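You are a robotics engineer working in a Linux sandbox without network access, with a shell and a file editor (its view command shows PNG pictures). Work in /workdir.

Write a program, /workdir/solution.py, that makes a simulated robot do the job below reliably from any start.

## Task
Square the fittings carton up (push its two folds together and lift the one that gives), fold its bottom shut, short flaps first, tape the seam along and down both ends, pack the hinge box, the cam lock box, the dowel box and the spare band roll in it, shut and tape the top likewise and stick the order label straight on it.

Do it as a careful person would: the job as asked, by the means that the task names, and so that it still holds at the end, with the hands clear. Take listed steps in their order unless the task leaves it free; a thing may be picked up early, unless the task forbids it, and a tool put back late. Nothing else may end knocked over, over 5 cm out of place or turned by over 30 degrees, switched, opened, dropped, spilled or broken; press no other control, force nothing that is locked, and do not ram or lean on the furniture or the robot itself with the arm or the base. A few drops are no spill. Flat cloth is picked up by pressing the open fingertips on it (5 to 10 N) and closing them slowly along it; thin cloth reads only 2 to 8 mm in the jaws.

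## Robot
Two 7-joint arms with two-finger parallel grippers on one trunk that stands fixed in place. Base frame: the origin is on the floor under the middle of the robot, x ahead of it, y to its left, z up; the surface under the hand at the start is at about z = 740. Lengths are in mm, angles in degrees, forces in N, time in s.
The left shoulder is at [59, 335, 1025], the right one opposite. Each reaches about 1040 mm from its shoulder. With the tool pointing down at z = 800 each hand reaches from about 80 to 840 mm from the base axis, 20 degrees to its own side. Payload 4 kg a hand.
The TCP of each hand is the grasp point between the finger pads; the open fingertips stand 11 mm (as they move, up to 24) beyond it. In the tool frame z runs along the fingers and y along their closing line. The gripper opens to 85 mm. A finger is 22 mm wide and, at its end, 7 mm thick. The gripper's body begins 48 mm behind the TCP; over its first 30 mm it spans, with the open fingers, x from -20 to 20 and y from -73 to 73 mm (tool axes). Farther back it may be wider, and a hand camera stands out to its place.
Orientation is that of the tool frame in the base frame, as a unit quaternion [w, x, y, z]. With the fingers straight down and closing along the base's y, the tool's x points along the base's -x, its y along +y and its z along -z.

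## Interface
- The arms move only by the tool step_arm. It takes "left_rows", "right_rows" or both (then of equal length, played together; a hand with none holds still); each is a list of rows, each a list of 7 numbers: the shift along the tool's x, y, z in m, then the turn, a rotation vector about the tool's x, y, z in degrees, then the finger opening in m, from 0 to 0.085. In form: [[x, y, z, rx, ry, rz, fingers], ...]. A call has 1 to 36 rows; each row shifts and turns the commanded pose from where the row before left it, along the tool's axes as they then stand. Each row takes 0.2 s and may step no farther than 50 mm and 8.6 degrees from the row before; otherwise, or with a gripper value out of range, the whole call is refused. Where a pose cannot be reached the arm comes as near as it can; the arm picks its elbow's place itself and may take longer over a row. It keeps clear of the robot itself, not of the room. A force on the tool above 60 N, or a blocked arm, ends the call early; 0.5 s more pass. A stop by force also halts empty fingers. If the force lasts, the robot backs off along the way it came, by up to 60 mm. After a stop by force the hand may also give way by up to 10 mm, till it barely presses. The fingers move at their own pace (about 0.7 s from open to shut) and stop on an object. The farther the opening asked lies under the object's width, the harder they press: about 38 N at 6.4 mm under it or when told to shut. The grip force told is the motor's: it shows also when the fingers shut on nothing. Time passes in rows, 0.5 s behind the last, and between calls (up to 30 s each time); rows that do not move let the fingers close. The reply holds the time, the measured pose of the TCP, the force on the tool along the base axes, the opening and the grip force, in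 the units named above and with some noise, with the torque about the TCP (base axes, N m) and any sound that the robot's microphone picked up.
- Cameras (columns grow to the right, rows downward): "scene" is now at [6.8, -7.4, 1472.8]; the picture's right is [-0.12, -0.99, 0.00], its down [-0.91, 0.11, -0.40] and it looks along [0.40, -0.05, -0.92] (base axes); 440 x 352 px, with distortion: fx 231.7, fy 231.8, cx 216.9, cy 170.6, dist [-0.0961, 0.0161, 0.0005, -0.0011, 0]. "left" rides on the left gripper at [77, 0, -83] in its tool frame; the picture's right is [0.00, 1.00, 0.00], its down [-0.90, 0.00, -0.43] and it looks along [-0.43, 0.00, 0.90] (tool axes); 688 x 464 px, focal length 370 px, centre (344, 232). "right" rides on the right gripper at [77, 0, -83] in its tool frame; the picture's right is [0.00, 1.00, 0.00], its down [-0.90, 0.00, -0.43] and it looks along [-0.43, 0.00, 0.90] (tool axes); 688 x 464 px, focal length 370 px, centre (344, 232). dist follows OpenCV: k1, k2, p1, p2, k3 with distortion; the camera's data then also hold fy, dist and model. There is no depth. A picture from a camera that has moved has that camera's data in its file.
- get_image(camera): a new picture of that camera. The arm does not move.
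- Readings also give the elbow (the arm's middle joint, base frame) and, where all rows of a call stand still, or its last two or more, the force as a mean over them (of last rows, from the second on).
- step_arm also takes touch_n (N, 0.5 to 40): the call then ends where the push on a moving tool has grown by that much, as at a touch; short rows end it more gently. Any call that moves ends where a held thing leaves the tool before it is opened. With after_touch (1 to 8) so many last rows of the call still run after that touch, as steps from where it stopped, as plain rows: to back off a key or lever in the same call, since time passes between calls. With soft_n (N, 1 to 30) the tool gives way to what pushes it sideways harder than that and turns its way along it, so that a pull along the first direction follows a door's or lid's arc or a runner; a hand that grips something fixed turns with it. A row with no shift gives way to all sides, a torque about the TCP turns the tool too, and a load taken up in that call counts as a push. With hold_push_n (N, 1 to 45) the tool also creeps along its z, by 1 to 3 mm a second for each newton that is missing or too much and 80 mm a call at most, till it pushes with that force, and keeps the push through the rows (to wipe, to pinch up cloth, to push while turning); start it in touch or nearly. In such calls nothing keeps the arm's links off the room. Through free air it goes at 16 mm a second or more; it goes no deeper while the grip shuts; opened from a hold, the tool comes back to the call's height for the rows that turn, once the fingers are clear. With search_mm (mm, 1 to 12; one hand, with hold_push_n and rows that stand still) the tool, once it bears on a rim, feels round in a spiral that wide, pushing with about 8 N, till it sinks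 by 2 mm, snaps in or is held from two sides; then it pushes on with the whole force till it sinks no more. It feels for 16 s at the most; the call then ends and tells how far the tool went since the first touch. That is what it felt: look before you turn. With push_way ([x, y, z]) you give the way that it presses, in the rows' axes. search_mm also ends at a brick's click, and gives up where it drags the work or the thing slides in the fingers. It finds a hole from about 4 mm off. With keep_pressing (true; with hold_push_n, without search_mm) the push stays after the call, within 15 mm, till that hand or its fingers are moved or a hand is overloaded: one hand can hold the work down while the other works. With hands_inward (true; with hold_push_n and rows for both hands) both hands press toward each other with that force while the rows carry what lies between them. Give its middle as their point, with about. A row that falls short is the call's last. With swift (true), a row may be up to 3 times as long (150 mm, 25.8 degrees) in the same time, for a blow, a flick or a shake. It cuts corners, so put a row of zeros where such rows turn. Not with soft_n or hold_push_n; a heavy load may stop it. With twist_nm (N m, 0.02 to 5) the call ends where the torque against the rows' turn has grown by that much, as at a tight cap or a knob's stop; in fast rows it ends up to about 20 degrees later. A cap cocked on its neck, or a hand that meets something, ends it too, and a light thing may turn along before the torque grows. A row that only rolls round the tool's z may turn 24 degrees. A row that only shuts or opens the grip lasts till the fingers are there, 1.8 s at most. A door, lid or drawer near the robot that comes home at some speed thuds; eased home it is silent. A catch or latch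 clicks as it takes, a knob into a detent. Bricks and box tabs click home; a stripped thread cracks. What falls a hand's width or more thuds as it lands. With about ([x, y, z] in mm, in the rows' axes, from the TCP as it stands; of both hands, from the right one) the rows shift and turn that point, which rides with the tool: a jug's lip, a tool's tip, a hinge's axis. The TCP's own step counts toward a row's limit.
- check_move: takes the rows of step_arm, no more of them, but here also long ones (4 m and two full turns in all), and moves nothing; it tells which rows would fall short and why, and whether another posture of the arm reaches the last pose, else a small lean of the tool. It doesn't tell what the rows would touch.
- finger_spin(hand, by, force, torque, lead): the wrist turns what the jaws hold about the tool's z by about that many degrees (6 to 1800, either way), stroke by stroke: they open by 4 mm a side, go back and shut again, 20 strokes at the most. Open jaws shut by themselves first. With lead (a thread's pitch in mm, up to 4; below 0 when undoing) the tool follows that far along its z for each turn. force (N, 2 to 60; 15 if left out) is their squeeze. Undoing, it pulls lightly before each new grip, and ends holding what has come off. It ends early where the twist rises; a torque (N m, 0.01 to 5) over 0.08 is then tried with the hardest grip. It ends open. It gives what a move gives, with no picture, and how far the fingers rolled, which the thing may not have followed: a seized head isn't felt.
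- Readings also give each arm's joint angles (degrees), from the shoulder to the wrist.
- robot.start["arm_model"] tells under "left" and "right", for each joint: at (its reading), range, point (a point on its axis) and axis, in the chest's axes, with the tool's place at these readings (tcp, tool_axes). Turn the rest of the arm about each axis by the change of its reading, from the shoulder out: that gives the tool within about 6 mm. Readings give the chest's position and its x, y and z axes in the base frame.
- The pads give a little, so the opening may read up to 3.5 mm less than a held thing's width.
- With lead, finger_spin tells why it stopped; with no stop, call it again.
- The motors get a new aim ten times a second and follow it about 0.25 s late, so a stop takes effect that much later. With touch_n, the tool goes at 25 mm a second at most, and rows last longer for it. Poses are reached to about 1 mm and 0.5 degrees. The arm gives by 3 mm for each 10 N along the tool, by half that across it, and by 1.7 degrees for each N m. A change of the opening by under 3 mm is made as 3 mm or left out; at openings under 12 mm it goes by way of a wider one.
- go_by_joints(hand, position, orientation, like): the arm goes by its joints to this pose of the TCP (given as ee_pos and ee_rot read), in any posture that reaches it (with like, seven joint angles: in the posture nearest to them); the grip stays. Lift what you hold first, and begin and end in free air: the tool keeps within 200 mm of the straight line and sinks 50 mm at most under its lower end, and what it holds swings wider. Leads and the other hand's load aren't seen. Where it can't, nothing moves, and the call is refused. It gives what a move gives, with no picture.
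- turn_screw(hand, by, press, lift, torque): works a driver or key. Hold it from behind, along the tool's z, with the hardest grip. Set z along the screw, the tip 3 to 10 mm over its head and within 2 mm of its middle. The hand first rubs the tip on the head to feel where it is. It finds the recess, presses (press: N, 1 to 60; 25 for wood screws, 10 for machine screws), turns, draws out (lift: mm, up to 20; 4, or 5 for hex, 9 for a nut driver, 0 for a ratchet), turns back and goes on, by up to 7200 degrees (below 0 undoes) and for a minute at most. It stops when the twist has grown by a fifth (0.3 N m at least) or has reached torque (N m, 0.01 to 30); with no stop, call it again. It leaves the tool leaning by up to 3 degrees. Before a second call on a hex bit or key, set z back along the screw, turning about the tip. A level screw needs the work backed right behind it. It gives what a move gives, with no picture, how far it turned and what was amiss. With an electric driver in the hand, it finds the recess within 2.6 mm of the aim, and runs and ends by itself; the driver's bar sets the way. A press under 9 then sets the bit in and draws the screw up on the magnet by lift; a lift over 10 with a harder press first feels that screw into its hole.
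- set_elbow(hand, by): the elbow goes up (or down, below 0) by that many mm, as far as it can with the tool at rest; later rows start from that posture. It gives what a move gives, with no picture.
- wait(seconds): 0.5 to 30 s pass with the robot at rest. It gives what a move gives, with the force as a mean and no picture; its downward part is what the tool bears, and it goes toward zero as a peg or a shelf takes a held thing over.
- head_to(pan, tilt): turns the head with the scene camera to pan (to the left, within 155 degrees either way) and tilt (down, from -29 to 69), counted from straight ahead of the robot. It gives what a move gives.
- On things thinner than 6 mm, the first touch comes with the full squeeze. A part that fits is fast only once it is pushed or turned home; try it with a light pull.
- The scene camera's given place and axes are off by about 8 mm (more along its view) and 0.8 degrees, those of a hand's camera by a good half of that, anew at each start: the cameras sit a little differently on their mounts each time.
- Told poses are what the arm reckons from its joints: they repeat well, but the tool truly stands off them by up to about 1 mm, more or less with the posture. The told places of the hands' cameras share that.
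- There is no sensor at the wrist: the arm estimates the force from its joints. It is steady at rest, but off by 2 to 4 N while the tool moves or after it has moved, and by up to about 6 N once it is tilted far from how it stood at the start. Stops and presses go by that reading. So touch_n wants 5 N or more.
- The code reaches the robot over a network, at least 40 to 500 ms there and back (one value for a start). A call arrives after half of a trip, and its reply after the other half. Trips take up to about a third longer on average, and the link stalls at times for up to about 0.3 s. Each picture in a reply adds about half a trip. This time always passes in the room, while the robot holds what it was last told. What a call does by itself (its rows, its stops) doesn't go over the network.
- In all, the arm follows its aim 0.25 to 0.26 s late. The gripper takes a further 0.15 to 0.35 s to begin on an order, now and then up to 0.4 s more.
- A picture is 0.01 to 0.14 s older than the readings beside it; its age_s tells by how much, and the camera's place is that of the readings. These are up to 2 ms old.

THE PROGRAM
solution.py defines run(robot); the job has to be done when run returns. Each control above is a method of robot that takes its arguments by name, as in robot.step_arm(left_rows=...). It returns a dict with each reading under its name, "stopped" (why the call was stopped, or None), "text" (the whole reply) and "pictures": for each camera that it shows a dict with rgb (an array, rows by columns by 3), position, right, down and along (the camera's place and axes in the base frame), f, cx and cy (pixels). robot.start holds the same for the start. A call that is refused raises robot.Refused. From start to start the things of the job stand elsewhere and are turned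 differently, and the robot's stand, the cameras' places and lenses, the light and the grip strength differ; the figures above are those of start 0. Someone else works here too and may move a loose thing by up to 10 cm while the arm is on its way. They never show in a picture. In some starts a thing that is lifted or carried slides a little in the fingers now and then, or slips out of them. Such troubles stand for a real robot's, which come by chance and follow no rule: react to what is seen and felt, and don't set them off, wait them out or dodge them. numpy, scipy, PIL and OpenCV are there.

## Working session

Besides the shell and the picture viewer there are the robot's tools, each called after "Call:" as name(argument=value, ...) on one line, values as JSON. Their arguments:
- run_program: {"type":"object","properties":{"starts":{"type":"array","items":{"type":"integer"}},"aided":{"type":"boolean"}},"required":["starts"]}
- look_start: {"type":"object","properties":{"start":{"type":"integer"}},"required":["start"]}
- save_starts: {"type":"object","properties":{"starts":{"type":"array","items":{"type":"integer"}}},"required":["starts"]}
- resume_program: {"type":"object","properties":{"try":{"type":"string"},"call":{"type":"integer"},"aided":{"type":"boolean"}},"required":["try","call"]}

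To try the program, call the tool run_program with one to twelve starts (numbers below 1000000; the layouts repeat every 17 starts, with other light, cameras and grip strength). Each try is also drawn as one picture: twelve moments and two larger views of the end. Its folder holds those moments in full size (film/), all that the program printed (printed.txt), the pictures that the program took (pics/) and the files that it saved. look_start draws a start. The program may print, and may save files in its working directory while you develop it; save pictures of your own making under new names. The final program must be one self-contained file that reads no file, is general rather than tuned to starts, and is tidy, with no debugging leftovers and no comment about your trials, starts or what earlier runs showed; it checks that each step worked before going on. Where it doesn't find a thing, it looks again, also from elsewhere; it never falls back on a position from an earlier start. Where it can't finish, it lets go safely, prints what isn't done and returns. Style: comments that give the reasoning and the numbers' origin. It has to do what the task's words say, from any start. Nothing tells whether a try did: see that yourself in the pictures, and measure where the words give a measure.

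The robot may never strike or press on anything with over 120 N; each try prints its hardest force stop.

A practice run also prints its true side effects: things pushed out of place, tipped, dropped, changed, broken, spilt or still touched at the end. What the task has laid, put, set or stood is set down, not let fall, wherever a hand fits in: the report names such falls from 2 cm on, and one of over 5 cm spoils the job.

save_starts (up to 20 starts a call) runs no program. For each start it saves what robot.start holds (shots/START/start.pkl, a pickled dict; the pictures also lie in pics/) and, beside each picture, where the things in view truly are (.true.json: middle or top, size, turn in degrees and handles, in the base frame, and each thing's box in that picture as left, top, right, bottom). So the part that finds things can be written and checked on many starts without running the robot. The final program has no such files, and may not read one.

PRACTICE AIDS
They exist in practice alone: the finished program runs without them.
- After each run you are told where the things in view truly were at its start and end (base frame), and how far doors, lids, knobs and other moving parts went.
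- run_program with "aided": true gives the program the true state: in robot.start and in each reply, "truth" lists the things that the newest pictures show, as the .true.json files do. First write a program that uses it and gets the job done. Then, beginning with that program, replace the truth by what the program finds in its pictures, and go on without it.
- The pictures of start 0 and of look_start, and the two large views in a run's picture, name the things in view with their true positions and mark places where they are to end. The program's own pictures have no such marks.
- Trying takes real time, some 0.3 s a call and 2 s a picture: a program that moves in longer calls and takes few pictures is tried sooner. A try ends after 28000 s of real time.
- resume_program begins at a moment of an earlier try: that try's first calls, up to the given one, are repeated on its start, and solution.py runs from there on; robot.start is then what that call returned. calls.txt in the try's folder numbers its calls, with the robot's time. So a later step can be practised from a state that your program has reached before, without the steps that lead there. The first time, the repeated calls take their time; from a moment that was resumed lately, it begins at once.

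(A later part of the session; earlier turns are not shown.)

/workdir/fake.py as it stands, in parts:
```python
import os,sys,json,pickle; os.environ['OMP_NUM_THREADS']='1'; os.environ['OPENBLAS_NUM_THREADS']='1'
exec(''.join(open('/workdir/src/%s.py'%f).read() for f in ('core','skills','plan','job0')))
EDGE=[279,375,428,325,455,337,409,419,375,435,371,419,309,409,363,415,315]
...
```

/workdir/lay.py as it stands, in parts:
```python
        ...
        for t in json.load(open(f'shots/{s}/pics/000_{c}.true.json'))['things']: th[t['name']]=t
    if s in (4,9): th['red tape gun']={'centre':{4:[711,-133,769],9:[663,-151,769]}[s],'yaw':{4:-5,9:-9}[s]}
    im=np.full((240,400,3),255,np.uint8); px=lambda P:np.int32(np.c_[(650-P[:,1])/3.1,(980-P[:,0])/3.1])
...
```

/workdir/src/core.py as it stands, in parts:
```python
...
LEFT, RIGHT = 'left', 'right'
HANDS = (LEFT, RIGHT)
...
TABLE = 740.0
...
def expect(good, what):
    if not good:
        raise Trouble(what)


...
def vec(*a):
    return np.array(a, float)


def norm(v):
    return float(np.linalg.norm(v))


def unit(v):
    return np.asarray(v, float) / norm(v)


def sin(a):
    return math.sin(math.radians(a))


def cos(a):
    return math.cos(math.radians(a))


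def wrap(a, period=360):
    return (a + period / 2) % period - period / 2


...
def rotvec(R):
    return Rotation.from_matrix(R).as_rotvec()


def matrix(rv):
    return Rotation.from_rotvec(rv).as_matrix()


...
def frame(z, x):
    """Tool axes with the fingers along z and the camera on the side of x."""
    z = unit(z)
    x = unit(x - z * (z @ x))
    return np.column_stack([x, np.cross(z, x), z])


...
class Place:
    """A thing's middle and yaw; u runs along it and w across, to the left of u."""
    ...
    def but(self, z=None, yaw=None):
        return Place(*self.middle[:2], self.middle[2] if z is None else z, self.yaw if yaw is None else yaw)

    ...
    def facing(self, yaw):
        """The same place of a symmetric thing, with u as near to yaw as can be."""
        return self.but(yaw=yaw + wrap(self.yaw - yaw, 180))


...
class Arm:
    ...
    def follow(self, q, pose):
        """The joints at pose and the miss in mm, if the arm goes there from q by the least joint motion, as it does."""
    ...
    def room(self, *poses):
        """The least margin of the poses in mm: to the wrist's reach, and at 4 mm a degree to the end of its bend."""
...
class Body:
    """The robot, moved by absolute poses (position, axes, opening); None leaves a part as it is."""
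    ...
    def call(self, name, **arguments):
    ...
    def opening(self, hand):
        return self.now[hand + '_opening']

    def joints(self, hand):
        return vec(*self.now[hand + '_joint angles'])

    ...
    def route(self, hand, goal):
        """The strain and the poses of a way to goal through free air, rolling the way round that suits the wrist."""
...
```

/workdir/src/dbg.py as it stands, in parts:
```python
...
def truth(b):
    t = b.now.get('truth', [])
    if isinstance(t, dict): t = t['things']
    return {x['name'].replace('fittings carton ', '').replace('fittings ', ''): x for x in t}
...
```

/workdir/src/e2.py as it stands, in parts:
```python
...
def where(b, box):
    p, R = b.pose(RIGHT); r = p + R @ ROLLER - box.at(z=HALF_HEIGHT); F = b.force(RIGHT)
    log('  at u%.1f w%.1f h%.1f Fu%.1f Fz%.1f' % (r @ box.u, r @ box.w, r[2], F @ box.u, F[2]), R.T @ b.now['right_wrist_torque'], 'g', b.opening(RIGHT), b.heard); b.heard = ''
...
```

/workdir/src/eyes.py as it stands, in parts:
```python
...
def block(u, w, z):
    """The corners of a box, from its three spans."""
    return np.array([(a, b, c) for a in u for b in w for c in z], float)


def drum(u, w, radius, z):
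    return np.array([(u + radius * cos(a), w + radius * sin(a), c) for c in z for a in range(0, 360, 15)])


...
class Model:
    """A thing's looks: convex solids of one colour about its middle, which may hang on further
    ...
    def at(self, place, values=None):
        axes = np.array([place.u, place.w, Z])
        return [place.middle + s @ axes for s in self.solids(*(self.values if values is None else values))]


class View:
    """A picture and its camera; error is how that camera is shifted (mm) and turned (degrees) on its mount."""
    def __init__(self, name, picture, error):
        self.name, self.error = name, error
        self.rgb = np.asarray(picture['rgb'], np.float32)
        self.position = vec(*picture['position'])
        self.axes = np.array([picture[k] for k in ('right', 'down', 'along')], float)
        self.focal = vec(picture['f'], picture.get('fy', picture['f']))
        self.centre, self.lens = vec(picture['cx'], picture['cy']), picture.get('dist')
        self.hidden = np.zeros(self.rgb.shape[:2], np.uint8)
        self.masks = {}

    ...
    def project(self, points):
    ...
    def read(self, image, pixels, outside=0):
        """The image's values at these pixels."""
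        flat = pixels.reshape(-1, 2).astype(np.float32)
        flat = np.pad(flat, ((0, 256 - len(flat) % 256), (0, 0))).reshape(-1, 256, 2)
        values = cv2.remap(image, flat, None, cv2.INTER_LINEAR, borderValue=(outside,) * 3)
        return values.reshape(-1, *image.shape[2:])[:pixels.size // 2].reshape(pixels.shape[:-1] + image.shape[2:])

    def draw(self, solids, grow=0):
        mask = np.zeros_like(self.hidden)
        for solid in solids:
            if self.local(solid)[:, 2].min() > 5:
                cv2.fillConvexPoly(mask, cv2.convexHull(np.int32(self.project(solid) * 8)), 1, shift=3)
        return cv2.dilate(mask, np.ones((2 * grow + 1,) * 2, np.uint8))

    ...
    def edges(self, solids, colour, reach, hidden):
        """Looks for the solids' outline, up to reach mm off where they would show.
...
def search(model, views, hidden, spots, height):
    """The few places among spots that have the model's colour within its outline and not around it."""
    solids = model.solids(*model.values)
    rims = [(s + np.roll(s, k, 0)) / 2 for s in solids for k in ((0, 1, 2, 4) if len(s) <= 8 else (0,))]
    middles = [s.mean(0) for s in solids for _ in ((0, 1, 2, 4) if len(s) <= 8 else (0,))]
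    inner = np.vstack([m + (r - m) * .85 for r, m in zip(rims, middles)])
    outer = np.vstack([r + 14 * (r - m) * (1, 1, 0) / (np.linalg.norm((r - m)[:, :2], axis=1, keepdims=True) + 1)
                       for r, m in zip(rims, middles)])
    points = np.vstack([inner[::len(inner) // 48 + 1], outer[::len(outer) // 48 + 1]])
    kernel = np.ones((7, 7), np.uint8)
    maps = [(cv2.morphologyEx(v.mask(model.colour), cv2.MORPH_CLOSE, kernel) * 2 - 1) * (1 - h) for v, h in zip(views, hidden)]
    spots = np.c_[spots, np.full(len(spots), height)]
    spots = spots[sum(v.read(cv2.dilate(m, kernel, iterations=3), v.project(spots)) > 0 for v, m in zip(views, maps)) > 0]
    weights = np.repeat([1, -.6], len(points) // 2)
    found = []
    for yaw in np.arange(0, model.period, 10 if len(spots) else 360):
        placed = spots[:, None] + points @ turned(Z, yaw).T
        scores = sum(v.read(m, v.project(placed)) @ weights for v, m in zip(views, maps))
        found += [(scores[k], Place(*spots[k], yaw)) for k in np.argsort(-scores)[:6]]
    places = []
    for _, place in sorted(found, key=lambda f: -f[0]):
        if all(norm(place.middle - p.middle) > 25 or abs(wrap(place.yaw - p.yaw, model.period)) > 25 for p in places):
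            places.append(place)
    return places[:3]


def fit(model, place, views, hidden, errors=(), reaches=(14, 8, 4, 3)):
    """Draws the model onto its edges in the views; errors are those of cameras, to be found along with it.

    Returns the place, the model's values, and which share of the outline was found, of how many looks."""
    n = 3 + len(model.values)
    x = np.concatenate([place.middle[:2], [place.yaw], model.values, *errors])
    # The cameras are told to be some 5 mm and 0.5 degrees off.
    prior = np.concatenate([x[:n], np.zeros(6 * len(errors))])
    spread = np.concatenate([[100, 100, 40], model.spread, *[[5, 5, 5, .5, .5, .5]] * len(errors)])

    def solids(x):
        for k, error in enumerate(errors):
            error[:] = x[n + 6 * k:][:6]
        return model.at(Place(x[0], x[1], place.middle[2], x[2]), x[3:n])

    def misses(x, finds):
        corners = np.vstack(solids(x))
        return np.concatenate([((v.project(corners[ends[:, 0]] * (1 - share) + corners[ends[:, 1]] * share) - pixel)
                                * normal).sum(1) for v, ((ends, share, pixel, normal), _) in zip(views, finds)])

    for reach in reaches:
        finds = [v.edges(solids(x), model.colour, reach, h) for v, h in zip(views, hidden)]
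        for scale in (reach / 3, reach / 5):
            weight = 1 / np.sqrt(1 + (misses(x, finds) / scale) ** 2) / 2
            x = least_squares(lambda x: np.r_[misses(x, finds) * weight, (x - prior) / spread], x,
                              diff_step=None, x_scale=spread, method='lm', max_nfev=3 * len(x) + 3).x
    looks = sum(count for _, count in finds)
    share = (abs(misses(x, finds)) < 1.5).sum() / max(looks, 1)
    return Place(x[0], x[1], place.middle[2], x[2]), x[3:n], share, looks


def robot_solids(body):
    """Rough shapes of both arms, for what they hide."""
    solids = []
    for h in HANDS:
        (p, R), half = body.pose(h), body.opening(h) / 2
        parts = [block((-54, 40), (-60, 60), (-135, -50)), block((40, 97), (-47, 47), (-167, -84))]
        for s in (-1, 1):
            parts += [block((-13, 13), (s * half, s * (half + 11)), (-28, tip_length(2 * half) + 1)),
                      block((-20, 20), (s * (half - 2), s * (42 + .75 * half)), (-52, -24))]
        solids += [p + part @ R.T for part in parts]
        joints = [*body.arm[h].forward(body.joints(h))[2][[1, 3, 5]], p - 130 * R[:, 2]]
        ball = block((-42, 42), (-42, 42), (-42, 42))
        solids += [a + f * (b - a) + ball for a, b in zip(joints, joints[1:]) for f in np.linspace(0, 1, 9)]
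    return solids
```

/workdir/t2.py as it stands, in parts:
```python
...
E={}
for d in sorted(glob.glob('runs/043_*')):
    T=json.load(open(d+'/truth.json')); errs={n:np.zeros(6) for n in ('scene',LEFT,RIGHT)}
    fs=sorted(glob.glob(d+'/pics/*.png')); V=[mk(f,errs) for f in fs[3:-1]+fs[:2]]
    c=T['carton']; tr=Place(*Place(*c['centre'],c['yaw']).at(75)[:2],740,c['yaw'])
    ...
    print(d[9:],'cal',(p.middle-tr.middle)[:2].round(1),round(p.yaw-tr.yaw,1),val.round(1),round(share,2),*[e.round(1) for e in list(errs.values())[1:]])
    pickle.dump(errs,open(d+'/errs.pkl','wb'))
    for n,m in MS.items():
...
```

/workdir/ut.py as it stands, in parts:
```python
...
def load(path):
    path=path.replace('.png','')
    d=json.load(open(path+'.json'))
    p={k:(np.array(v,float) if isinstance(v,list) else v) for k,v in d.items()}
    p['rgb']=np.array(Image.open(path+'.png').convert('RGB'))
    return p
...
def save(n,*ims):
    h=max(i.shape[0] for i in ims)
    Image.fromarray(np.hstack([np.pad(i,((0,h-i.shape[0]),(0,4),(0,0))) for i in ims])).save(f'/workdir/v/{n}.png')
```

View /workdir/v/a.png

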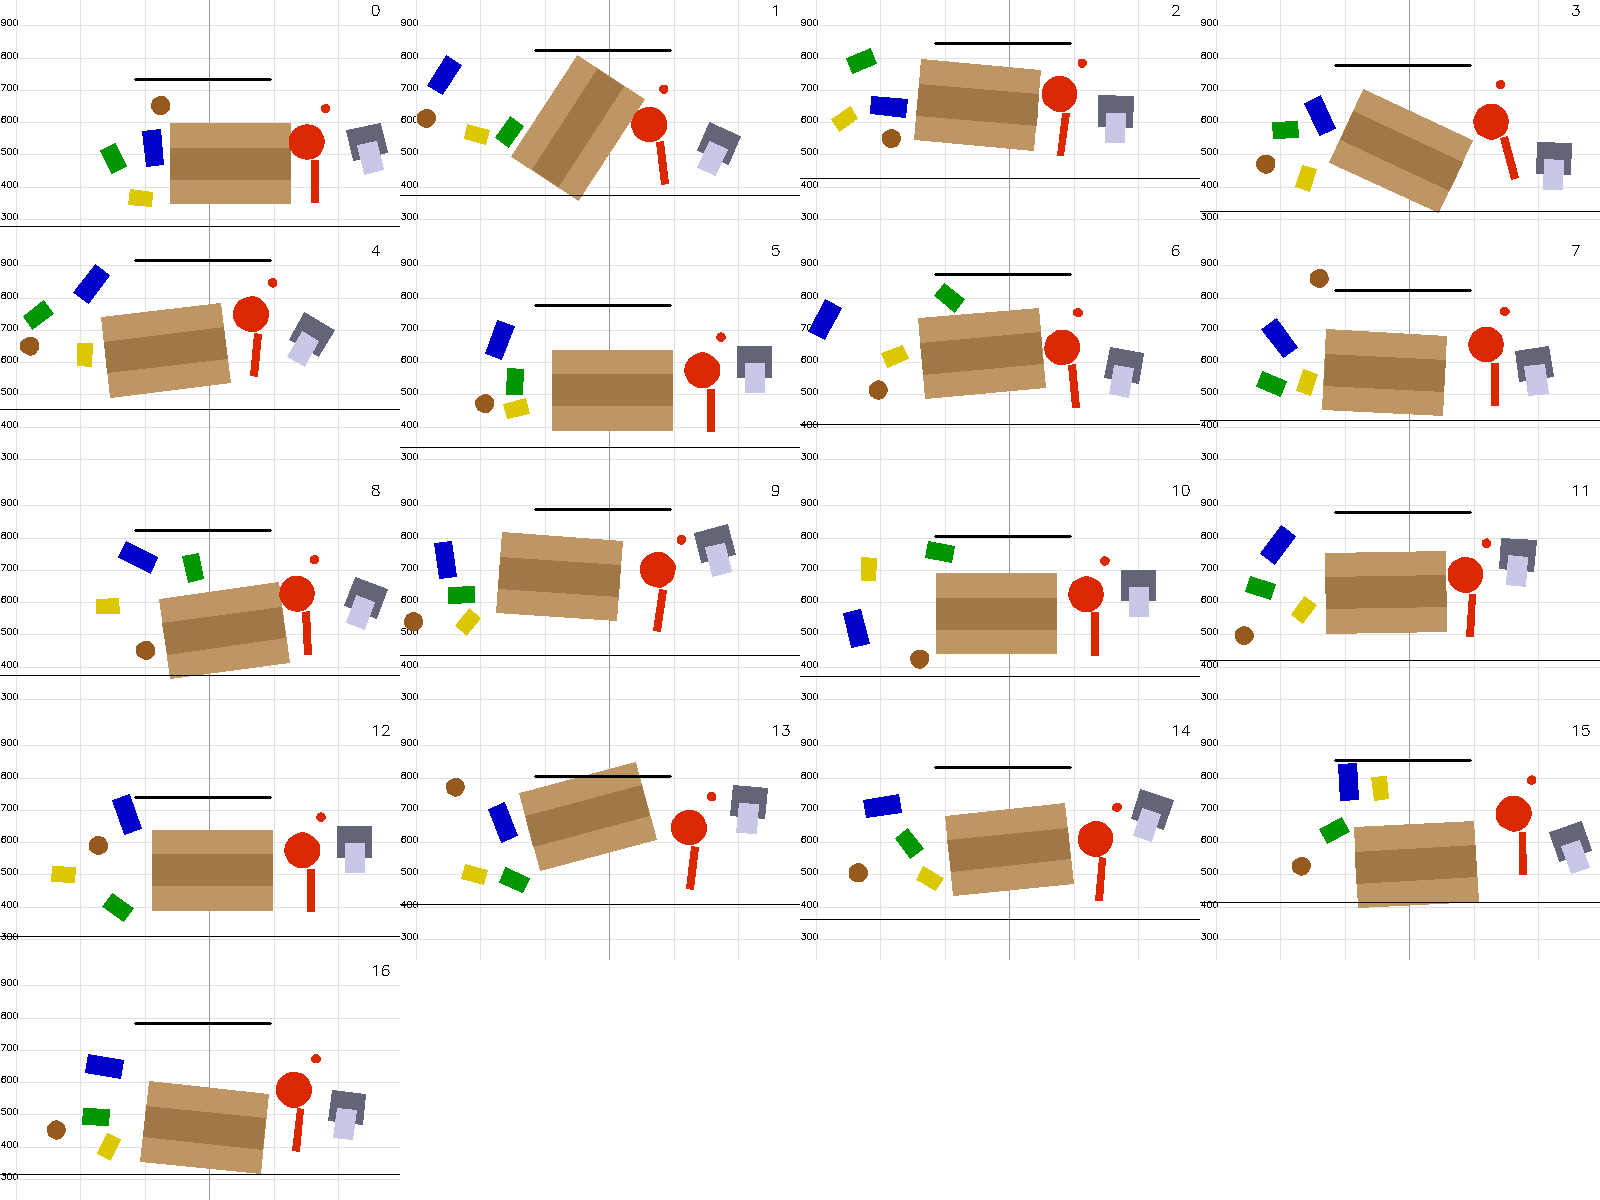

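```bash
cd /workdir
python3 - <<'E'
s=open('/workdir/src/eyes.py').read()
s=s.replace('''def fit(model, place, views, hidden, errors=(), reaches=(14, 8, 4, 3)):''','''def fit(model, place, views, hidden, errors=(), reaches=(14, 8, 4, 3), loose=(100, 100, 40)):''')
s=s.replace("[[100, 100, 40], model.spread","[loose, model.spread").replace("diff_step=None, ","")
s=s.replace('''                      block((-20, 20), (s * (half - 2), s * (42 + .75 * half)), (-52, -24))]''','''                      block((-15, 15), (s * (half + 2), s * (42 + .75 * half)), (-52, -26))]''')
s+='''

# ---------------------------------------------------------------- the things

# Measured on the carton: 220 x 150 x 96 inside, of 3 mm board, with flaps of 75.
HALF_LENGTH, HALF_WIDTH, HALF_HEIGHT = 113.0, 78.0, 49.5      # outside, shut
SHORT_HINGE, LONG_HINGE = 44.5, 48.0      # from the middle of the walls
FLAP = 75.0
FOLD = 186.5        # from the middle of the flat carton
ON_SIDE, ON_FLAPS, ON_BOTTOM = TABLE + 78.5, TABLE + 124, TABLE + 49.5    # height of the walls' middle
FLOOR = TABLE + 6.5     # inside, on the short bottom flaps

CARTON, GUN, LABEL = 'carton', 'tape gun', 'order label'
GOODS = {'hinge box': ('blue', (110, 55, 35)), 'cam lock box': ('green', (80, 50, 30)),
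         'dowel box': ('yellow', (70, 45, 32)), 'spare band roll': ('brown', (55, 55, 22))}


def sheet(u, w, z):
    """A rectangle whose two ends along u lie at the two heights."""
    return np.array([(a, b, c) for a, c in zip(u, z) for b in w], float)


def good_model(colour, size):
    if size[0] == size[1]:
        return Model(colour, [drum(0, 0, size[0] / 2, (0, size[2]))], period=10)
    return Model(colour, [block((-size[0] / 2, size[0] / 2), (-size[1] / 2, size[1] / 2), (0, size[2]))])


def carton_model(height, short=0, long=0, other_end=0):
    """The squared carton. Its values are how far the corners are off square, and the angles of the short and
    long flaps on top; on its side, that is the end toward the robot."""
    def solids(shear, *angles):
        parts = [block((-HALF_LENGTH, HALF_LENGTH), (-HALF_WIDTH, HALF_WIDTH), (-LONG_HINGE, LONG_HINGE))]
        for end, four in ((1, angles), (-1, [0] * 4 * (other_end == 0))):
            for out, angle in zip((X, -X, Y, -Y), four):
                half, across, hinge = (HALF_LENGTH, HALF_WIDTH, SHORT_HINGE) if out[0] else (HALF_WIDTH, HALF_LENGTH, LONG_HINGE)
                root, way = half * out + end * hinge * Z, end * cos(angle) * Z - sin(angle) * out
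                parts.append(np.array([root + r * way + s * (across - 5) * np.cross(Z, out) for r in (0, FLAP + 1) for s in (-1, 1)]))
        axes = np.array([X, sin(shear) * X + cos(shear) * Y, Z])
        if height == ON_SIDE:
            axes = axes @ np.array([X, Z, -Y])
        return [part @ axes for part in parts]

    spread = [1 if a == 90 else 12 if a else 4 for a in (short, short, long, long)]
    return Model('brown', solids, 180 if height != ON_SIDE else 360, (0, short, short, long, long), (.5 if other_end else 4, *spread))


# The upper layer of the flat carton: the back wall, and the left wall that rises to it.
FLAT = Model('brown', [sheet((-35, FOLD), (-48, 48), (12.5, 12.5)), sheet((-32, FOLD - 4), (-124.5, 124.5), (12.5, 12.5)),
                       sheet((-FOLD, -35), (-44, 44), (7, 12)), sheet((4 - FOLD, -38), (-122, 122), (7, 12))])
# The gun lies on its side plate, with u toward its nose and its origin where it is gripped: roll and handle.
GUN_MODEL = Model('orange', [drum(80.5, 27, 54, (7, 55)), block((-108.5, 21), (-10.5, 10.5), (16, 43))], period=360)
# The label juts out toward -u from its liner, which helps to find it.
LABEL_HEIGHT = TABLE + 75
LABEL_MODEL = Model('white', [sheet((-45, 45), (-30, 30), (0, 0))])
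LINER_MODEL = Model('white', [sheet((-45, 45), (-30, 30), (0, 0)), sheet((4, 95), (-50, 50), (0, 0))], period=360)

SCENE = 'scene'


def eye_pose(eye, target, side):
    """The pose that has the hand's camera at eye, looking at target from that side of the hand."""
    along = unit(target - eye)
    up = unit(side - along * (side @ along))
    R = frame(.9 * along + .43 * up, .9 * up - .43 * along)
    return eye - R @ vec(77, 0, -83), R, 85


class Eyes:
    """Knows where the things were last seen."""

    def __init__(self, body):
        self.body = body
        self.error = {camera: np.zeros(6) for camera in (SCENE, *HANDS)}
        self.front, self.leaflet, self.right, self.left = 450, 750, -450, 450       # until the table is seen
        self.tint = {}
        self.model = {CARTON: FLAT, GUN: GUN_MODEL, LABEL: LINER_MODEL, **{n: good_model(*GOODS[n]) for n in GOODS}}
        self.place, self.values = {}, {}

    def spots(self, step, margin=0):
        """A grid over the table, but for the leaflet's place."""
        x, y = np.mgrid[self.front + margin:self.leaflet + 100:step, self.right + margin:self.left - margin:step]
        keep = (x < self.leaflet - margin) | (abs(y - (self.right + self.left) / 2) > 210 + margin)
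        return np.c_[x[keep], y[keep]]

    def view(self, camera, picture=None):
        """A picture in which the table is a grey of 1 and the robot is masked."""
        view = View(camera, picture or self.body.call('get_image', camera=camera)['pictures'][camera], self.error[camera])
        view.hidden = view.draw(robot_solids(self.body), 3 if camera == SCENE else 10)
        spots = self.spots(15, 20)
        pixels = view.project(np.c_[spots, np.full(len(spots), TABLE)])
        colours = view.read(view.rgb, pixels)[view.read(view.hidden, pixels, 1) == 0] + 1
        tints = colours / colours.mean(1, keepdims=True)
        known = self.tint.get(camera)
        # The light is warm, so the bare table is at most a tenth redder than it is blue.
        grey = abs(tints - (vec(1.06, 1, .94) if known is None else known)).max(1) < (.11 if known is None else .05)
        grey &= colours.mean(1) > 50
        if grey.sum() > 30:
            self.tint.setdefault(camera, np.median(tints[grey], 0))
        level = np.median(colours[grey].mean(1)) if grey.sum() > 30 else 130
        view.rgb = view.rgb / np.float32(level * self.tint.get(camera, 1))
        return view

    def find_table(self, view):
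        """The table's edges and the foot of the leaflet, where its grey ends in a picture from the head."""
        xs, ys = np.arange(150, 1200, 4), np.arange(-900, 900, 4)
        pixels = view.project(np.stack([*np.meshgrid(xs, ys, indexing='ij'), np.full((len(xs), len(ys)), TABLE)], -1))
        rgb, shown = view.read(view.rgb, pixels), view.read(view.hidden, pixels, 1) == 0
        grey = shown & (np.ptp(rgb, axis=2) < .12) & (abs(rgb.mean(2) - 1) < .27)
        rows = np.flatnonzero(grey[:, abs(ys) < 500].mean(1) > .35)
        expect(len(rows) > 50, 'the table is not in sight')
        self.front = xs[rows[0]]
        columns = np.flatnonzero(np.convolve(grey[rows[0] + 3:rows[0] + 50].mean(0) > .4, np.ones(5), 'same') > 2)
        self.right, self.left = ys[columns[0]], ys[columns[-1]]
        white = (rgb.mean(2) > 1.25)[:, abs(ys - (self.left + self.right) / 2) < 190].mean(1) > .3
        self.leaflet = xs[np.argmax(white & (xs > self.front + 250))] if white.any() else self.front + 420
        self.body.arm[RIGHT].wall = self.right - 145    # the room's wall runs that far from the table

    def covers(self, name, view):
        """What hides the thing in this view, or could be taken for it."""
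        solids = []
        for other, place in self.place.items():
            alike = {self.model[name].colour, self.model[other].colour} <= {'brown', 'orange'}
            nearer = other == CARTON and name in self.place and (
                norm((place.middle - view.position)[:2]) < norm((self.place[name].middle - view.position)[:2]))
            if other != name and (alike or nearer):
                solids += self.model[other].at(place, self.values.get(other))
        return view.hidden | view.draw(solids, 1 if view.name == SCENE else 3)

    def match(self, name, model, height, views, near=None):
        """The best fit of a model in the views, tried first where it was: its share of the outline, place and values."""
        hidden = [self.covers(name, v) for v in views]

        def fitted(place):
            place, values, share, looks = fit(model, place.but(z=height), views, hidden)
            if model is LINER_MODEL:
                place, _, share, looks = fit(LABEL_MODEL, place, views, hidden, reaches=(4, 3))
            return share * min(1, looks / (12 if len(views) == 1 and views[0].name == SCENE else 30)), place, values

        best = fitted(near) if near else (0, None, None)
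        if best[0] < .7:
            spots = self.spots(12 if name == CARTON else 7)
            best = max([best] + [fitted(place) for place in search(model, views, hidden, spots, height)], key=lambda f: f[0])
        return best

    def see(self, name, views):
        """Notes where the thing is, if the views show it."""
        last = self.place.get(name)
        height = last.middle[2] if last else LABEL_HEIGHT if name == LABEL else TABLE
        share, place, values = self.match(name, self.model[name], height, views, last)
        if share > .5:
            self.place[name], self.values[name] = place.facing(last.yaw) if last and name == CARTON else place, values
        return share > .5
'''
open('/workdir/src/eyes.py','w').write(s)
E
cat > vt.py <<'E'
import os; os.environ['OMP_NUM_THREADS']='1'; os.environ['OPENBLAS_NUM_THREADS']='1'
import glob,json,time,sys,pickle,re
from ut import load,save
exec(''.join(open('/workdir/src/%s.py'%f).read() for f in ('core','eyes')))
class Still:
    class Refused(Exception): pass
    def __init__(s,n): s.start=pickle.load(open(f'/workdir/shots/{n%17}/start.pkl','rb'))
def put(b,f,opening=85):
    p=load(f); h=f.split('_')[-1][:-4]
    R=np.column_stack([-.903*p['down']-.43*p['along'],p['right'],-.43*p['down']+.903*p['along']]); R=matrix(rotvec(R)); P=p['position']-R@vec(77,0,-83)
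    q=b.joints(h); p0,R0=b.pose(h); b.aim[h]=(p0,R0,85)
    for pose in b.route(h,(P,R))[1]: q,_=b.arm[h].follow(q,pose)
    x,y,z,w=Rotation.from_matrix(R).as_quat(); b.now.update({h+'_ee_pos':P,h+'_ee_rot':[w,x,y,z],h+'_joint angles':q,h+'_opening':opening})
def mk(e,f): v=e.view(f.split('_')[-1][:-4],load(f)); v.file=f; return v
def show(v,solids,colour=None,s=1,reach=3,hidden=None):
    hidden=v.hidden if hidden is None else hidden
    im=cv2.resize(np.uint8(np.clip(v.rgb*140,0,255)),None,fx=s,fy=s,interpolation=cv2.INTER_CUBIC)
    im[cv2.resize(hidden,im.shape[1::-1])>0]//=2
    for q in solids: cv2.polylines(im,[cv2.convexHull(np.int32(((v.project(q)+.5)*s-.5)*8))],True,(0,255,255),1,cv2.LINE_AA,3)
    if colour:
        for p in v.edges(solids,colour,reach,hidden)[0][2]: cv2.circle(im,tuple(np.int32(((p+.5)*s-.5)*8)),8,(255,0,255),-1,cv2.LINE_AA,3)
    return im
def true_place(T,n):
    t=T[{GUN:'red tape gun'}.get(n,n)]; p=Place(*t['centre'],t['yaw'])
    if n==CARTON: return Place(*p.at(75),p.yaw)
    if n==GUN: return Place(*p.at(-42,-18.4),p.yaw)
    return p.but(yaw=p.yaw+90) if n==LABEL else p
E
cat > t3.py <<'E'
from vt import *
for d in sorted(glob.glob('runs/043_*')):
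    n=int(d.split('start')[1]); T=json.load(open(d+'/truth.json')); b=Body(Still(n)); e=Eyes(b); fs=sorted(glob.glob(d+'/pics/*.png'))
    t=time.time(); put(b,fs[4]); put(b,fs[5]); V=[mk(e,fs[3])]; e.find_table(V[0]); V+=[mk(e,fs[4]),mk(e,fs[5])]
    o='%d table %d %d %d %d |'%(n,e.front,e.leaflet,e.right,e.left)
    for k in (CARTON,GUN,LABEL,*GOODS):
        ok=e.see(k,V[:1] if 's' in sys.argv else V)
        if ok: p=e.place[k]; q=true_place(T,k); o+=' %s %d,%d,%d'%(k[:3],*(p.middle-q.middle)[:2].round(),round(wrap(p.yaw-q.yaw,e.model[k].period)))
        else: o+=' %s MISS'%k[:3]
    print(o,'t%.1f'%(time.time()-t))
    if n==8: save('a',*[show(v,sum([e.model[k].at(p) for k,p in e.place.items()],[]),s=1.3 if v.name==SCENE else .8) for v in V])
E
python3 t3.py s; python3 t3.py
```

```text
0 table 286 742 -712 764 | car 4,-6,0 tap 5,-8,0 ord 4,-14,-1 hin 12,-2,-1 cam 11,-1,-1 dow 17,0,-1 spa MISS t3.4
1 table 390 822 -472 804 | car 7,19,2 tap 5,20,0 ord 5,19,1 hin 15,26,0 cam 11,21,2 dow MISS spa MISS t3.5
12 table 322 738 -648 540 | car -16,-7,0 tap -19,-1,-1 ord -19,-2,-1 hin -13,-11,-2 cam -7,-7,-1 dow MISS spa MISS t3.1
13 table 430 834 -604 580 | car -14,-15,1 tap -13,-7,0 ord -13,-5,2 hin 40,273,-23 cam -6,-13,-3 dow MISS spa MISS t3.2
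15 table 438 882 -704 896 | car -3,-15,-1 tap -9,-11,-1 ord -10,-7,1 hin MISS cam MISS dow MISS spa MISS t3.8
4 table 154 450 40 704 | car MISS tap MISS ord MISS hin MISS cam MISS dow MISS spa MISS t0.9
8 table 390 838 -652 676 | car 5,-5,1 tap 6,-2,0 ord 8,-5,-1 hin -66,359,-66 cam 11,-3,2 dow MISS spa MISS t3.6
9 table 454 902 -480 708 | car 16,8,1 tap 16,12,0 ord 14,12,0 hin MISS cam MISS dow MISS spa MISS t3.2
0 table 286 742 -712 764 | car MISS tap -9,0,1 ord -6,-5,-1 hin 253,355,-6 cam -1,1,1 dow 1,1,0 spa -1,4,1 t7.8
1 table 390 822 -472 804 | car MISS tap MISS ord 1,2,-1 hin 6,-1,0 cam 5,-3,0 dow 4,-2,0 spa MISS t7.3
12 table 322 738 -648 540 | car MISS tap -5,2,1 ord -2,0,1 hin 1,6,0 cam 5,3,-1 dow 3,-1,1 spa 3,3,-3 t5.7
13 table 430 834 -604 580 | car MISS tap 0,5,1 ord 41,-1,180 hin -3,4,0 cam -2,3,0 dow -3,3,0 spa MISS t6.4
15 table 438 882 -704 896 | car MISS tap 0,0,0 ord -1,-4,-1 hin -2,357,87 cam -4,12,1 dow MISS spa MISS t8.2
4 table 154 450 40 704 | car MISS tap MISS ord MISS hin MISS cam MISS dow MISS spa MISS t1.9
8 table 390 838 -652 676 | car MISS tap -3,-1,-1 ord 0,-3,0 hin -5,7,0 cam MISS dow -4,4,0 spa -1,6,2 t6.7
9 table 454 902 -480 708 | car MISS tap -1,8,1 ord -1,6,0 hin MISS cam MISS dow -1,1,-1 spa MISS t6.3
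```

```bash
cd /workdir; cat > t4.py <<'E'
from vt import *
ims=[]
for d in sorted(glob.glob('runs/043_*'))[2:]:
    n=int(d.split('start')[1]); b=Body(Still(n)); e=Eyes(b); fs=sorted(glob.glob(d+'/pics/*.png'))
    put(b,fs[4]); put(b,fs[5]); view=mk(e,fs[3])
    xs, ys = np.arange(1250, 150, -4), np.arange(1000, -900, -4)
    pixels = view.project(np.stack([*np.meshgrid(xs, ys, indexing='ij'), np.full((len(xs), len(ys)), TABLE)], -1))
    rgb, shown = view.read(view.rgb, pixels), view.read(view.hidden, pixels, 1) == 0
    grey = shown & (np.ptp(rgb, axis=2) < .12) & (abs(rgb.mean(2) - 1) < .27)
    im=np.uint8(np.clip(rgb*140,0,255)); im[~shown]//=3; im[grey,1]=np.minimum(255,im[grey,1]+40); ims.append(im)
save('a',np.vstack(ims[:2]),np.vstack(ims[2:4]),np.vstack(ims[4:6]))
E
python3 t4.py
```

```text
(no output)
```

View /workdir/v/a.png

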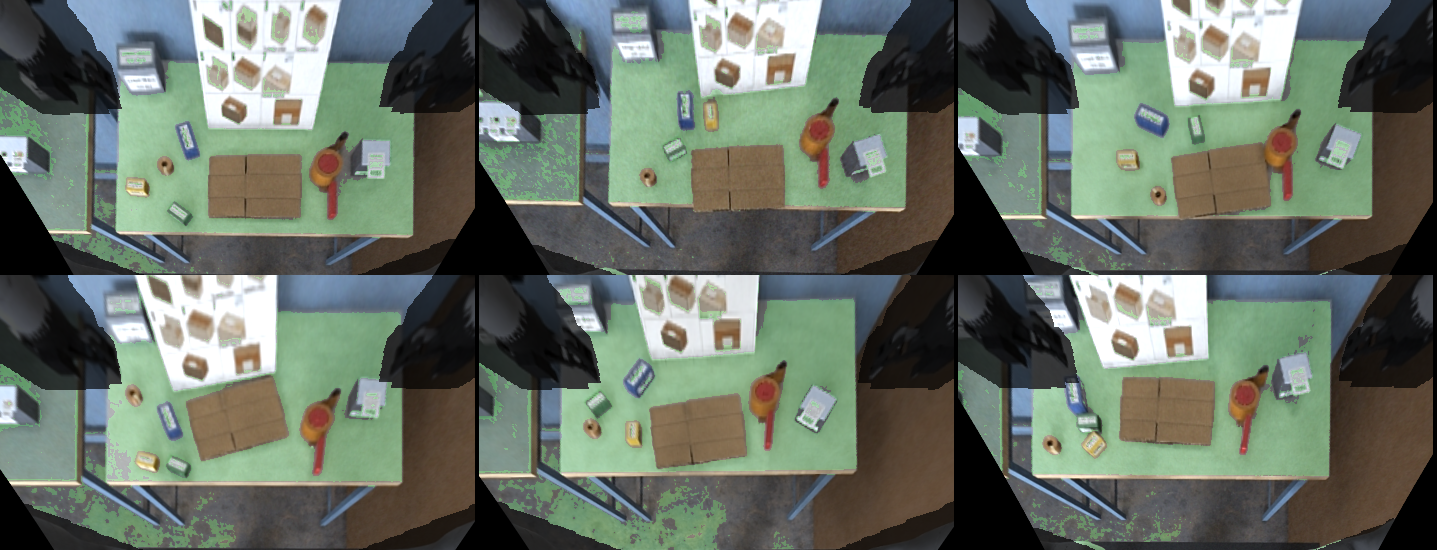

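```bash
cd /workdir; python3 - <<'E'
s=open('/workdir/src/eyes.py').read()
i=s.index("    def spots(self, step"); j=s.index("    def view(self, camera")
s=s[:i]+'''    def room(self, points):
        """How far these points lie from the table's edges and in front of the leaflet, whichever is less."""
        x, y = points[..., 0], points[..., 1]
        (x0, y0), (x1, y1) = self.leaflet
        beside = np.maximum(0, np.maximum(y0 - y, y - y1))
        ahead = np.interp(y, (y0, y1), (x0, x1)) - x
        leaflet = np.where(beside > 0, np.hypot(beside, np.maximum(ahead, 0)), ahead)
        return np.min([x - self.front, self.front + USED_DEPTH - x, y - self.right, self.left - y, leaflet], 0)

    def spots(self, step, margin=0):
        """A grid over the table."""
        grid = np.mgrid[self.front:self.front + USED_DEPTH:step, self.right:self.left:step].reshape(2, -1).T
        return grid[self.room(grid) > margin]

'''+s[j:]
i=s.index("        grey = shown & (np.ptp"); j=s.index("        self.body.arm[RIGHT].wall")
s=s[:i]+'''
        def largest(mask):
            mask = cv2.morphologyEx(np.uint8(mask & shown), cv2.MORPH_OPEN, np.ones((3, 3), np.uint8))
            count, labels, sizes, _ = cv2.connectedComponentsWithStats(mask, connectivity=4)
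            expect(count > 1 and sizes[1:, 4].max() > 1500, 'the table is not in sight')
            return labels == 1 + np.argmax(sizes[1:, 4])

        table = largest((np.ptp(rgb, axis=2) < .1) & (abs(rgb.mean(2) - 1.05) < .25))
        rows, columns = np.flatnonzero(table.sum(1) > 100), np.flatnonzero(table.sum(0) > 25)
        self.front, self.right, self.left = xs[rows[0]], ys[columns[0]], ys[columns[-1]]
        middle = abs(ys - (self.left + self.right) / 2) < 330
        white = largest((rgb.mean(2) > 1.3) & middle & (xs > self.front + 250)[:, None])
        # The leaflet's foot is the near side of what is white; it is 420 wide.
        first = np.argmax(white, 0)
        foot = np.flatnonzero(white.any(0) & (first < np.percentile(first[white.any(0)], 30) + 25))
        slope = np.median((first[foot[20:]] - first[foot[:-20]]) / (foot[20:] - foot[:-20]))
        x, y = np.median(xs[first[foot]] - slope * ys[foot]), np.median(ys[foot])
        self.leaflet = [(x + slope * end, end) for end in (y - 215, y + 215)]
'''+s[j:]
s=s.replace("self.front, self.leaflet, self.right, self.left = 450, 750, -450, 450       # until the table is seen","""# Until the table is seen: the part of it that lies under the hands.
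        self.front, self.right, self.left, self.leaflet = 430, -400, 400, [(720, -400), (720, 400)]""")
s=s.replace("SCENE = 'scene'\n","SCENE = 'scene'\nUSED_DEPTH = 540    # of the table; what lies farther back is out of reach\n")
s+='''
    def calibrate(self, views):
        """Finds how the cameras sit on their mounts: that must make the flat carton fit all views at once."""
        hidden = [v.hidden for v in views]
        place, _, share, _ = fit(FLAT, self.place[CARTON], views, hidden, list(self.error.values()), (25, 14, 8, 4, 3, 3))
        if share > .75:
            self.place[CARTON] = place
        else:
            for error in self.error.values():
                error[:] = 0
        return share > .75
'''
open('/workdir/src/eyes.py','w').write(s)
E
cat > t3.py <<'E'
from vt import *
for d in sorted(glob.glob('runs/043_*')):
    n=int(d.split('start')[1]); T=json.load(open(d+'/truth.json')); b=Body(Still(n)); e=Eyes(b); fs=sorted(glob.glob(d+'/pics/*.png'))
    t=time.time(); V0=[mk(e,fs[0]),mk(e,fs[1])]; put(b,fs[4]); put(b,fs[5]); V=[mk(e,fs[3])]; e.find_table(V[0]); V+=[mk(e,fs[4]),mk(e,fs[5])]
    o='%d table %d %d %d %s|'%(n,e.front,e.right,e.left,np.int32(e.leaflet).ravel())
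    e.see(CARTON,V[:1])
    for k in (6,8): put(b,fs[k]); put(b,fs[k+1]); V+=[mk(e,fs[k]),mk(e,fs[k+1])]
    V+=V0; o+=str(e.calibrate(V))
    for k in (CARTON,GUN,LABEL,*GOODS):
        ok=e.see(k,V[:1] if 's' in sys.argv else V)
        if ok: p=e.place[k]; q=true_place(T,k); o+=' %s %d,%d,%d'%(k[:3],*(p.middle-q.middle)[:2].round(),round(wrap(p.yaw-q.yaw,e.model[k].period)))
        else: o+=' %s MISS'%k[:3]
    print(o,'t%.1f'%(time.time()-t))
    if n==8: save('a',*[show(v,sum([e.model[k].at(p) for k,p in e.place.items()],[]),s=1.3 if v.name==SCENE else .8) for v in V[:3]])
E
python3 t3.py
```

```text
0 table 286 -716 500 [ 733 -241  754  189]|False car MISS tap MISS ord MISS hin MISS cam MISS dow MISS spa MISS t18.7Traceback (most recent call last):
  File "/workdir/t3.py", line 8, in <module>
    V+=V0; o+=str(e.calibrate(V))
                  ~~~~~~~~~~~^^^
  File "<string>", line 739, in calibrate
KeyError: 'carton'
```

```bash
cd /workdir; cat > t4.py <<'E'
from vt import *
d='runs/043_start0'; n=0
b=Body(Still(n)); e=Eyes(b); fs=sorted(glob.glob(d+'/pics/*.png'))
V0=[mk(e,fs[0]),mk(e,fs[1])]; put(b,fs[4]); put(b,fs[5]); V=[mk(e,fs[3])]; e.find_table(V[0]); V+=[mk(e,fs[4]),mk(e,fs[5])]
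print(e.match(CARTON,FLAT,740,V[:1])[0], e.see(CARTON,V[:1])); p=e.place[CARTON]; print(p.middle,p.yaw)
for k in (6,8): put(b,fs[k]); put(b,fs[k+1]); V+=[mk(e,fs[k]),mk(e,fs[k+1])]
V+=V0
save('a',*[show(V[k],FLAT.at(p),'brown',.7,25) for k in (0,3,7)])
E
python3 t4.py
```

```text
0.8 True
[477.44037394 -69.30853893 740.        ] 90.32405635859314
```

View /workdir/v/a.png

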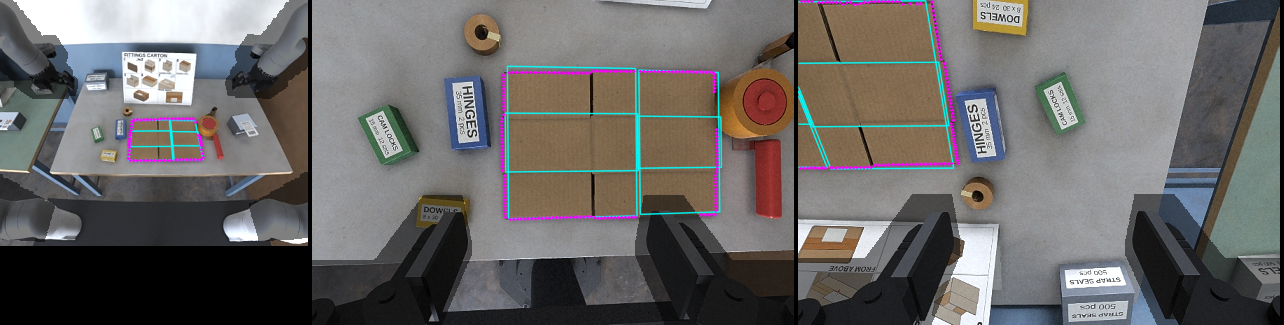

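```bash
cd /workdir; sed -i 's/for yaw in np.arange(0, model.period, 10 if len(spots) else 360):/for yaw in -np.arange(0, model.period, 10 if len(spots) else 360):/' src/eyes.py; cat > t4.py <<'E'
from vt import *
d='runs/043_start1'; n=1
b=Body(Still(n)); e=Eyes(b); fs=sorted(glob.glob(d+'/pics/*.png'))
V0=[mk(e,fs[0]),mk(e,fs[1])]; put(b,fs[4]); put(b,fs[5]); V=[mk(e,fs[3])]; e.find_table(V[0]); V+=[mk(e,fs[4]),mk(e,fs[5])]
print(e.front,e.right,e.left,e.leaflet)
s,p,_=e.match(CARTON,FLAT,740,V[:1]); print(s,p.middle,p.yaw)
save('a',show(V[0],FLAT.at(p),'brown',2.5,8)[200:650,200:900])
E
python3 t4.py; python3 t3.py
```

```text
394 -472 32 [(np.float64(791.5), np.float64(-205.0)), (np.float64(834.5), np.float64(225.0))]
0.24 [492.73720109  25.78925108 740.        ] -90.08198515862111
0 table 286 -716 500 [ 733 -241  754  189]|True car 1,0,0 tap -2,0,0 ord 1,-2,-1 hin 0,0,0 cam -1,0,1 dow -1,0,0 spa 0,0,3 t16.4Traceback (most recent call last):
  File "/workdir/t3.py", line 8, in <module>
    V+=V0; o+=str(e.calibrate(V))
                  ~~~~~~~~~~~^^^
  File "<string>", line 739, in calibrate
KeyError: 'carton'
```

```bash
cd /workdir; python3 - <<'E'
s=open('/workdir/src/eyes.py').read()
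s=s.replace('''        table = largest((np.ptp(rgb, axis=2) < .1) & (abs(rgb.mean(2) - 1.05) < .25))
''','''        grey = (np.ptp(rgb, axis=2) < .1) & (abs(rgb.mean(2) - 1.05) < .25)
        card = (view.read(view.mask('brown'), pixels) > .5) & (rgb.mean(2) > .65)
        table = grey & largest(cv2.dilate(np.uint8(card), np.ones((5, 5), np.uint8)) | grey)
''')
open('/workdir/src/eyes.py','w').write(s)
E
python3 t3.py
```

```text
0 table 286 -716 500 [ 733 -241  754  189]|True car 1,0,0 tap -2,0,0 ord 1,-2,-1 hin 0,0,0 cam -1,0,1 dow -1,0,0 spa 0,0,3 t17.2
1 table 394 -472 700 [802 -77 845 353]|True car 0,1,0 tap -1,1,0 ord 0,-1,-1 hin -2,0,0 cam -1,0,0 dow -1,0,1 spa -1,0,-4 t16.6
12 table 322 -648 536 [ 742 -257  742  173]|True car -1,0,0 tap -3,1,0 ord -2,-1,0 hin 0,0,0 cam -1,1,1 dow 0,1,-1 spa 0,0,-5 t14.6
13 table 430 -604 576 [ 870 -109  784  321]|True car -1,-1,0 tap -3,0,0 ord MISS hin -1,-1,0 cam 0,0,0 dow 0,-1,0 spa -1,0,-2 t15.1
15 table 434 -704 480 [ 911 -309  868  121]|True car -1,1,0 tap -1,1,1 ord 1,-1,0 hin 0,0,-1 cam -1,1,0 dow 0,1,-1 spa -1,0,1 t15.1
4 table 470 -504 676 [934 -17 912 413]|True car -2,0,0 tap -3,1,0 ord -1,0,0 hin -3,-1,0 cam -2,-1,0 dow -2,0,0 spa -1,-1,3 t16.1
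8 table 390 -652 548 [ 855 -297  833  133]|True car 0,0,0 tap -3,1,0 ord -1,-1,-1 hin 1,0,0 cam 0,-1,0 dow 0,0,0 spa 1,0,-1 t16.6
9 table 454 -484 704 [920   5 877 435]|True car 0,0,0 tap -3,1,0 ord MISS hin 0,-1,0 cam 0,0,-1 dow -1,0,0 spa 0,-1,4 t15.4
```

```bash
cd /workdir; cat > t4.py <<'E'
from vt import *
ims=[]
for n in (13,9):
    d='runs/043_start%d'%n; T=json.load(open(d+'/truth.json'))
    b=Body(Still(n)); e=Eyes(b); fs=sorted(glob.glob(d+'/pics/*.png'))
    for k,v in pickle.load(open(d+'/errs.pkl','rb')).items(): e.error[k][:]=v
    V0=[mk(e,fs[0]),mk(e,fs[1])]; put(b,fs[4]); put(b,fs[5]); V=[mk(e,fs[3])]; e.find_table(V[0]); V+=[mk(e,fs[4]),mk(e,fs[5])]
    for k in (6,8): put(b,fs[k]); put(b,fs[k+1]); V+=[mk(e,fs[k]),mk(e,fs[k+1])]
    V+=V0
    q=true_place(T,LABEL); H=[v.hidden for v in V]
    print(q.middle,q.yaw,[(p.middle,p.yaw) for p in search(LINER_MODEL,V,H,e.spots(7),LABEL_HEIGHT)], fit(LABEL_MODEL,q,V,H,reaches=(4,3))[2:])
    for k in (0,2):
        im=show(V[k],LINER_MODEL.at(q),'white',1); im[V[k].mask('white')>0,2]=0; ims.append(im[:300,200:])
save('a',*ims)
E
python3 t4.py
```

```text
[ 675. -428.  815.] -5.0 [(array([781., 283., 815.]), np.int64(-10)), (array([809., 276., 815.]), np.int64(-350)), (array([809., 283., 815.]), np.int64(-30))] (np.float64(0.9358974358974359), 78)
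[ 733. -338.  815.] 14.0 [(array([858., 195., 815.]), np.int64(-320)), (array([872., 209., 815.]), np.int64(-10)), (array([872., 174., 815.]), np.int64(-310))] (np.float64(0.7608695652173914), 46)
```

View /workdir/v/a.png

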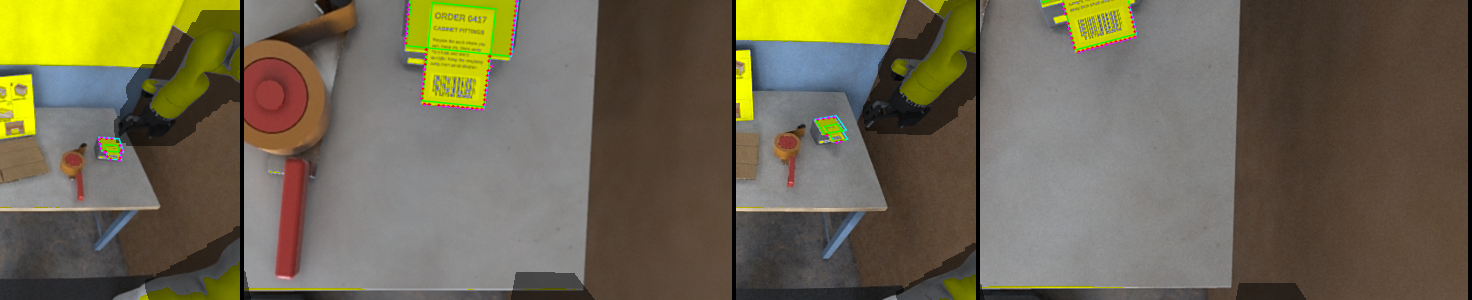

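```bash
cd /workdir; python3 - <<'E'
s=open('/workdir/src/eyes.py').read()
s=s.replace('''        solids = []
        for other, place in self.place.items():''','''        solids = [self.leaflet_solid()] if self.model[name].colour == 'white' or name != CARTON else []
        for other, place in self.place.items():''').replace("[self.leaflet_solid()] if self.model[name].colour == 'white' or name != CARTON else []","[self.leaflet_solid()] if name != CARTON else []")
s=s.replace('''    def spots(self, step''','''    def leaflet_solid(self):
        """It leans back from its foot."""
        return np.array([(x + back, y, TABLE + up) for x, y in self.leaflet for back, up in ((0, 0), (95, 265), (130, 0))])

    def spots(self, step''')
s=s.replace("np.repeat([1, -.6], len(points) // 2)","np.repeat([1, -.9], len(points) // 2)")
s=s.replace("block((-108.5, 21), (-10.5, 10.5), (16, 43))","block((-108.5, 21), (-10.5, 10.5), (16, 43))")
open('/workdir/src/eyes.py','w').write(s)
E
sed -i 's/V+=V0; o+=str(e.calibrate(V))/V+=V0; o+=str(e.calibrate(V)); e.find_table(V[0]); o+=" %d %d %s"%(e.front,e.right,np.int32(e.leaflet).ravel()); V=V[:5]/' t3.py; python3 t3.py
```

```text
0 table 286 -716 500 [ 733 -241  754  189]|True 282 -704 [ 723 -247  745  183] car 1,0,0 tap -2,1,0 ord 0,-1,-1 hin 0,0,0 cam -1,0,1 dow -1,1,0 spa 0,0,0 t9.9
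1 table 394 -472 700 [802 -77 845 353]|True 386 -492 [792 -99 835 331] car 0,1,0 tap -1,1,0 ord 0,-1,0 hin -2,0,0 cam -1,0,0 dow -1,0,1 spa -2,0,0 t9.0
12 table 322 -648 536 [ 742 -257  742  173]|True 334 -648 [ 758 -251  758  179] car -1,0,0 tap -3,1,0 ord -2,0,0 hin -1,0,0 cam -1,1,1 dow -1,2,0 spa 0,0,4 t7.4
13 table 430 -604 576 [ 870 -109  784  321]|True 438 -592 [885 -95 799 335] car -1,-1,0 tap -3,0,0 ord -1,-1,0 hin -2,0,0 cam -1,0,0 dow -2,-1,-1 spa -2,0,-1 t8.3
15 table 434 -704 480 [ 911 -309  868  121]|True 434 -688 [ 914 -293  871  137] car -1,1,0 tap -2,1,1 ord 1,-1,0 hin 0,0,-1 cam -1,1,0 dow 0,1,0 spa -1,0,1 t8.5Traceback (most recent call last):
  File "/workdir/t3.py", line 8, in <module>
    V+=V0; o+=str(e.calibrate(V)); e.find_table(V[0]); o+=" %d %d %s"%(e.front,e.right,np.int32(e.leaflet).ravel()); V=V[:5]
                  ~~~~~~~~~~~^^^
  File "<string>", line 745, in calibrate
KeyError: 'carton'
```

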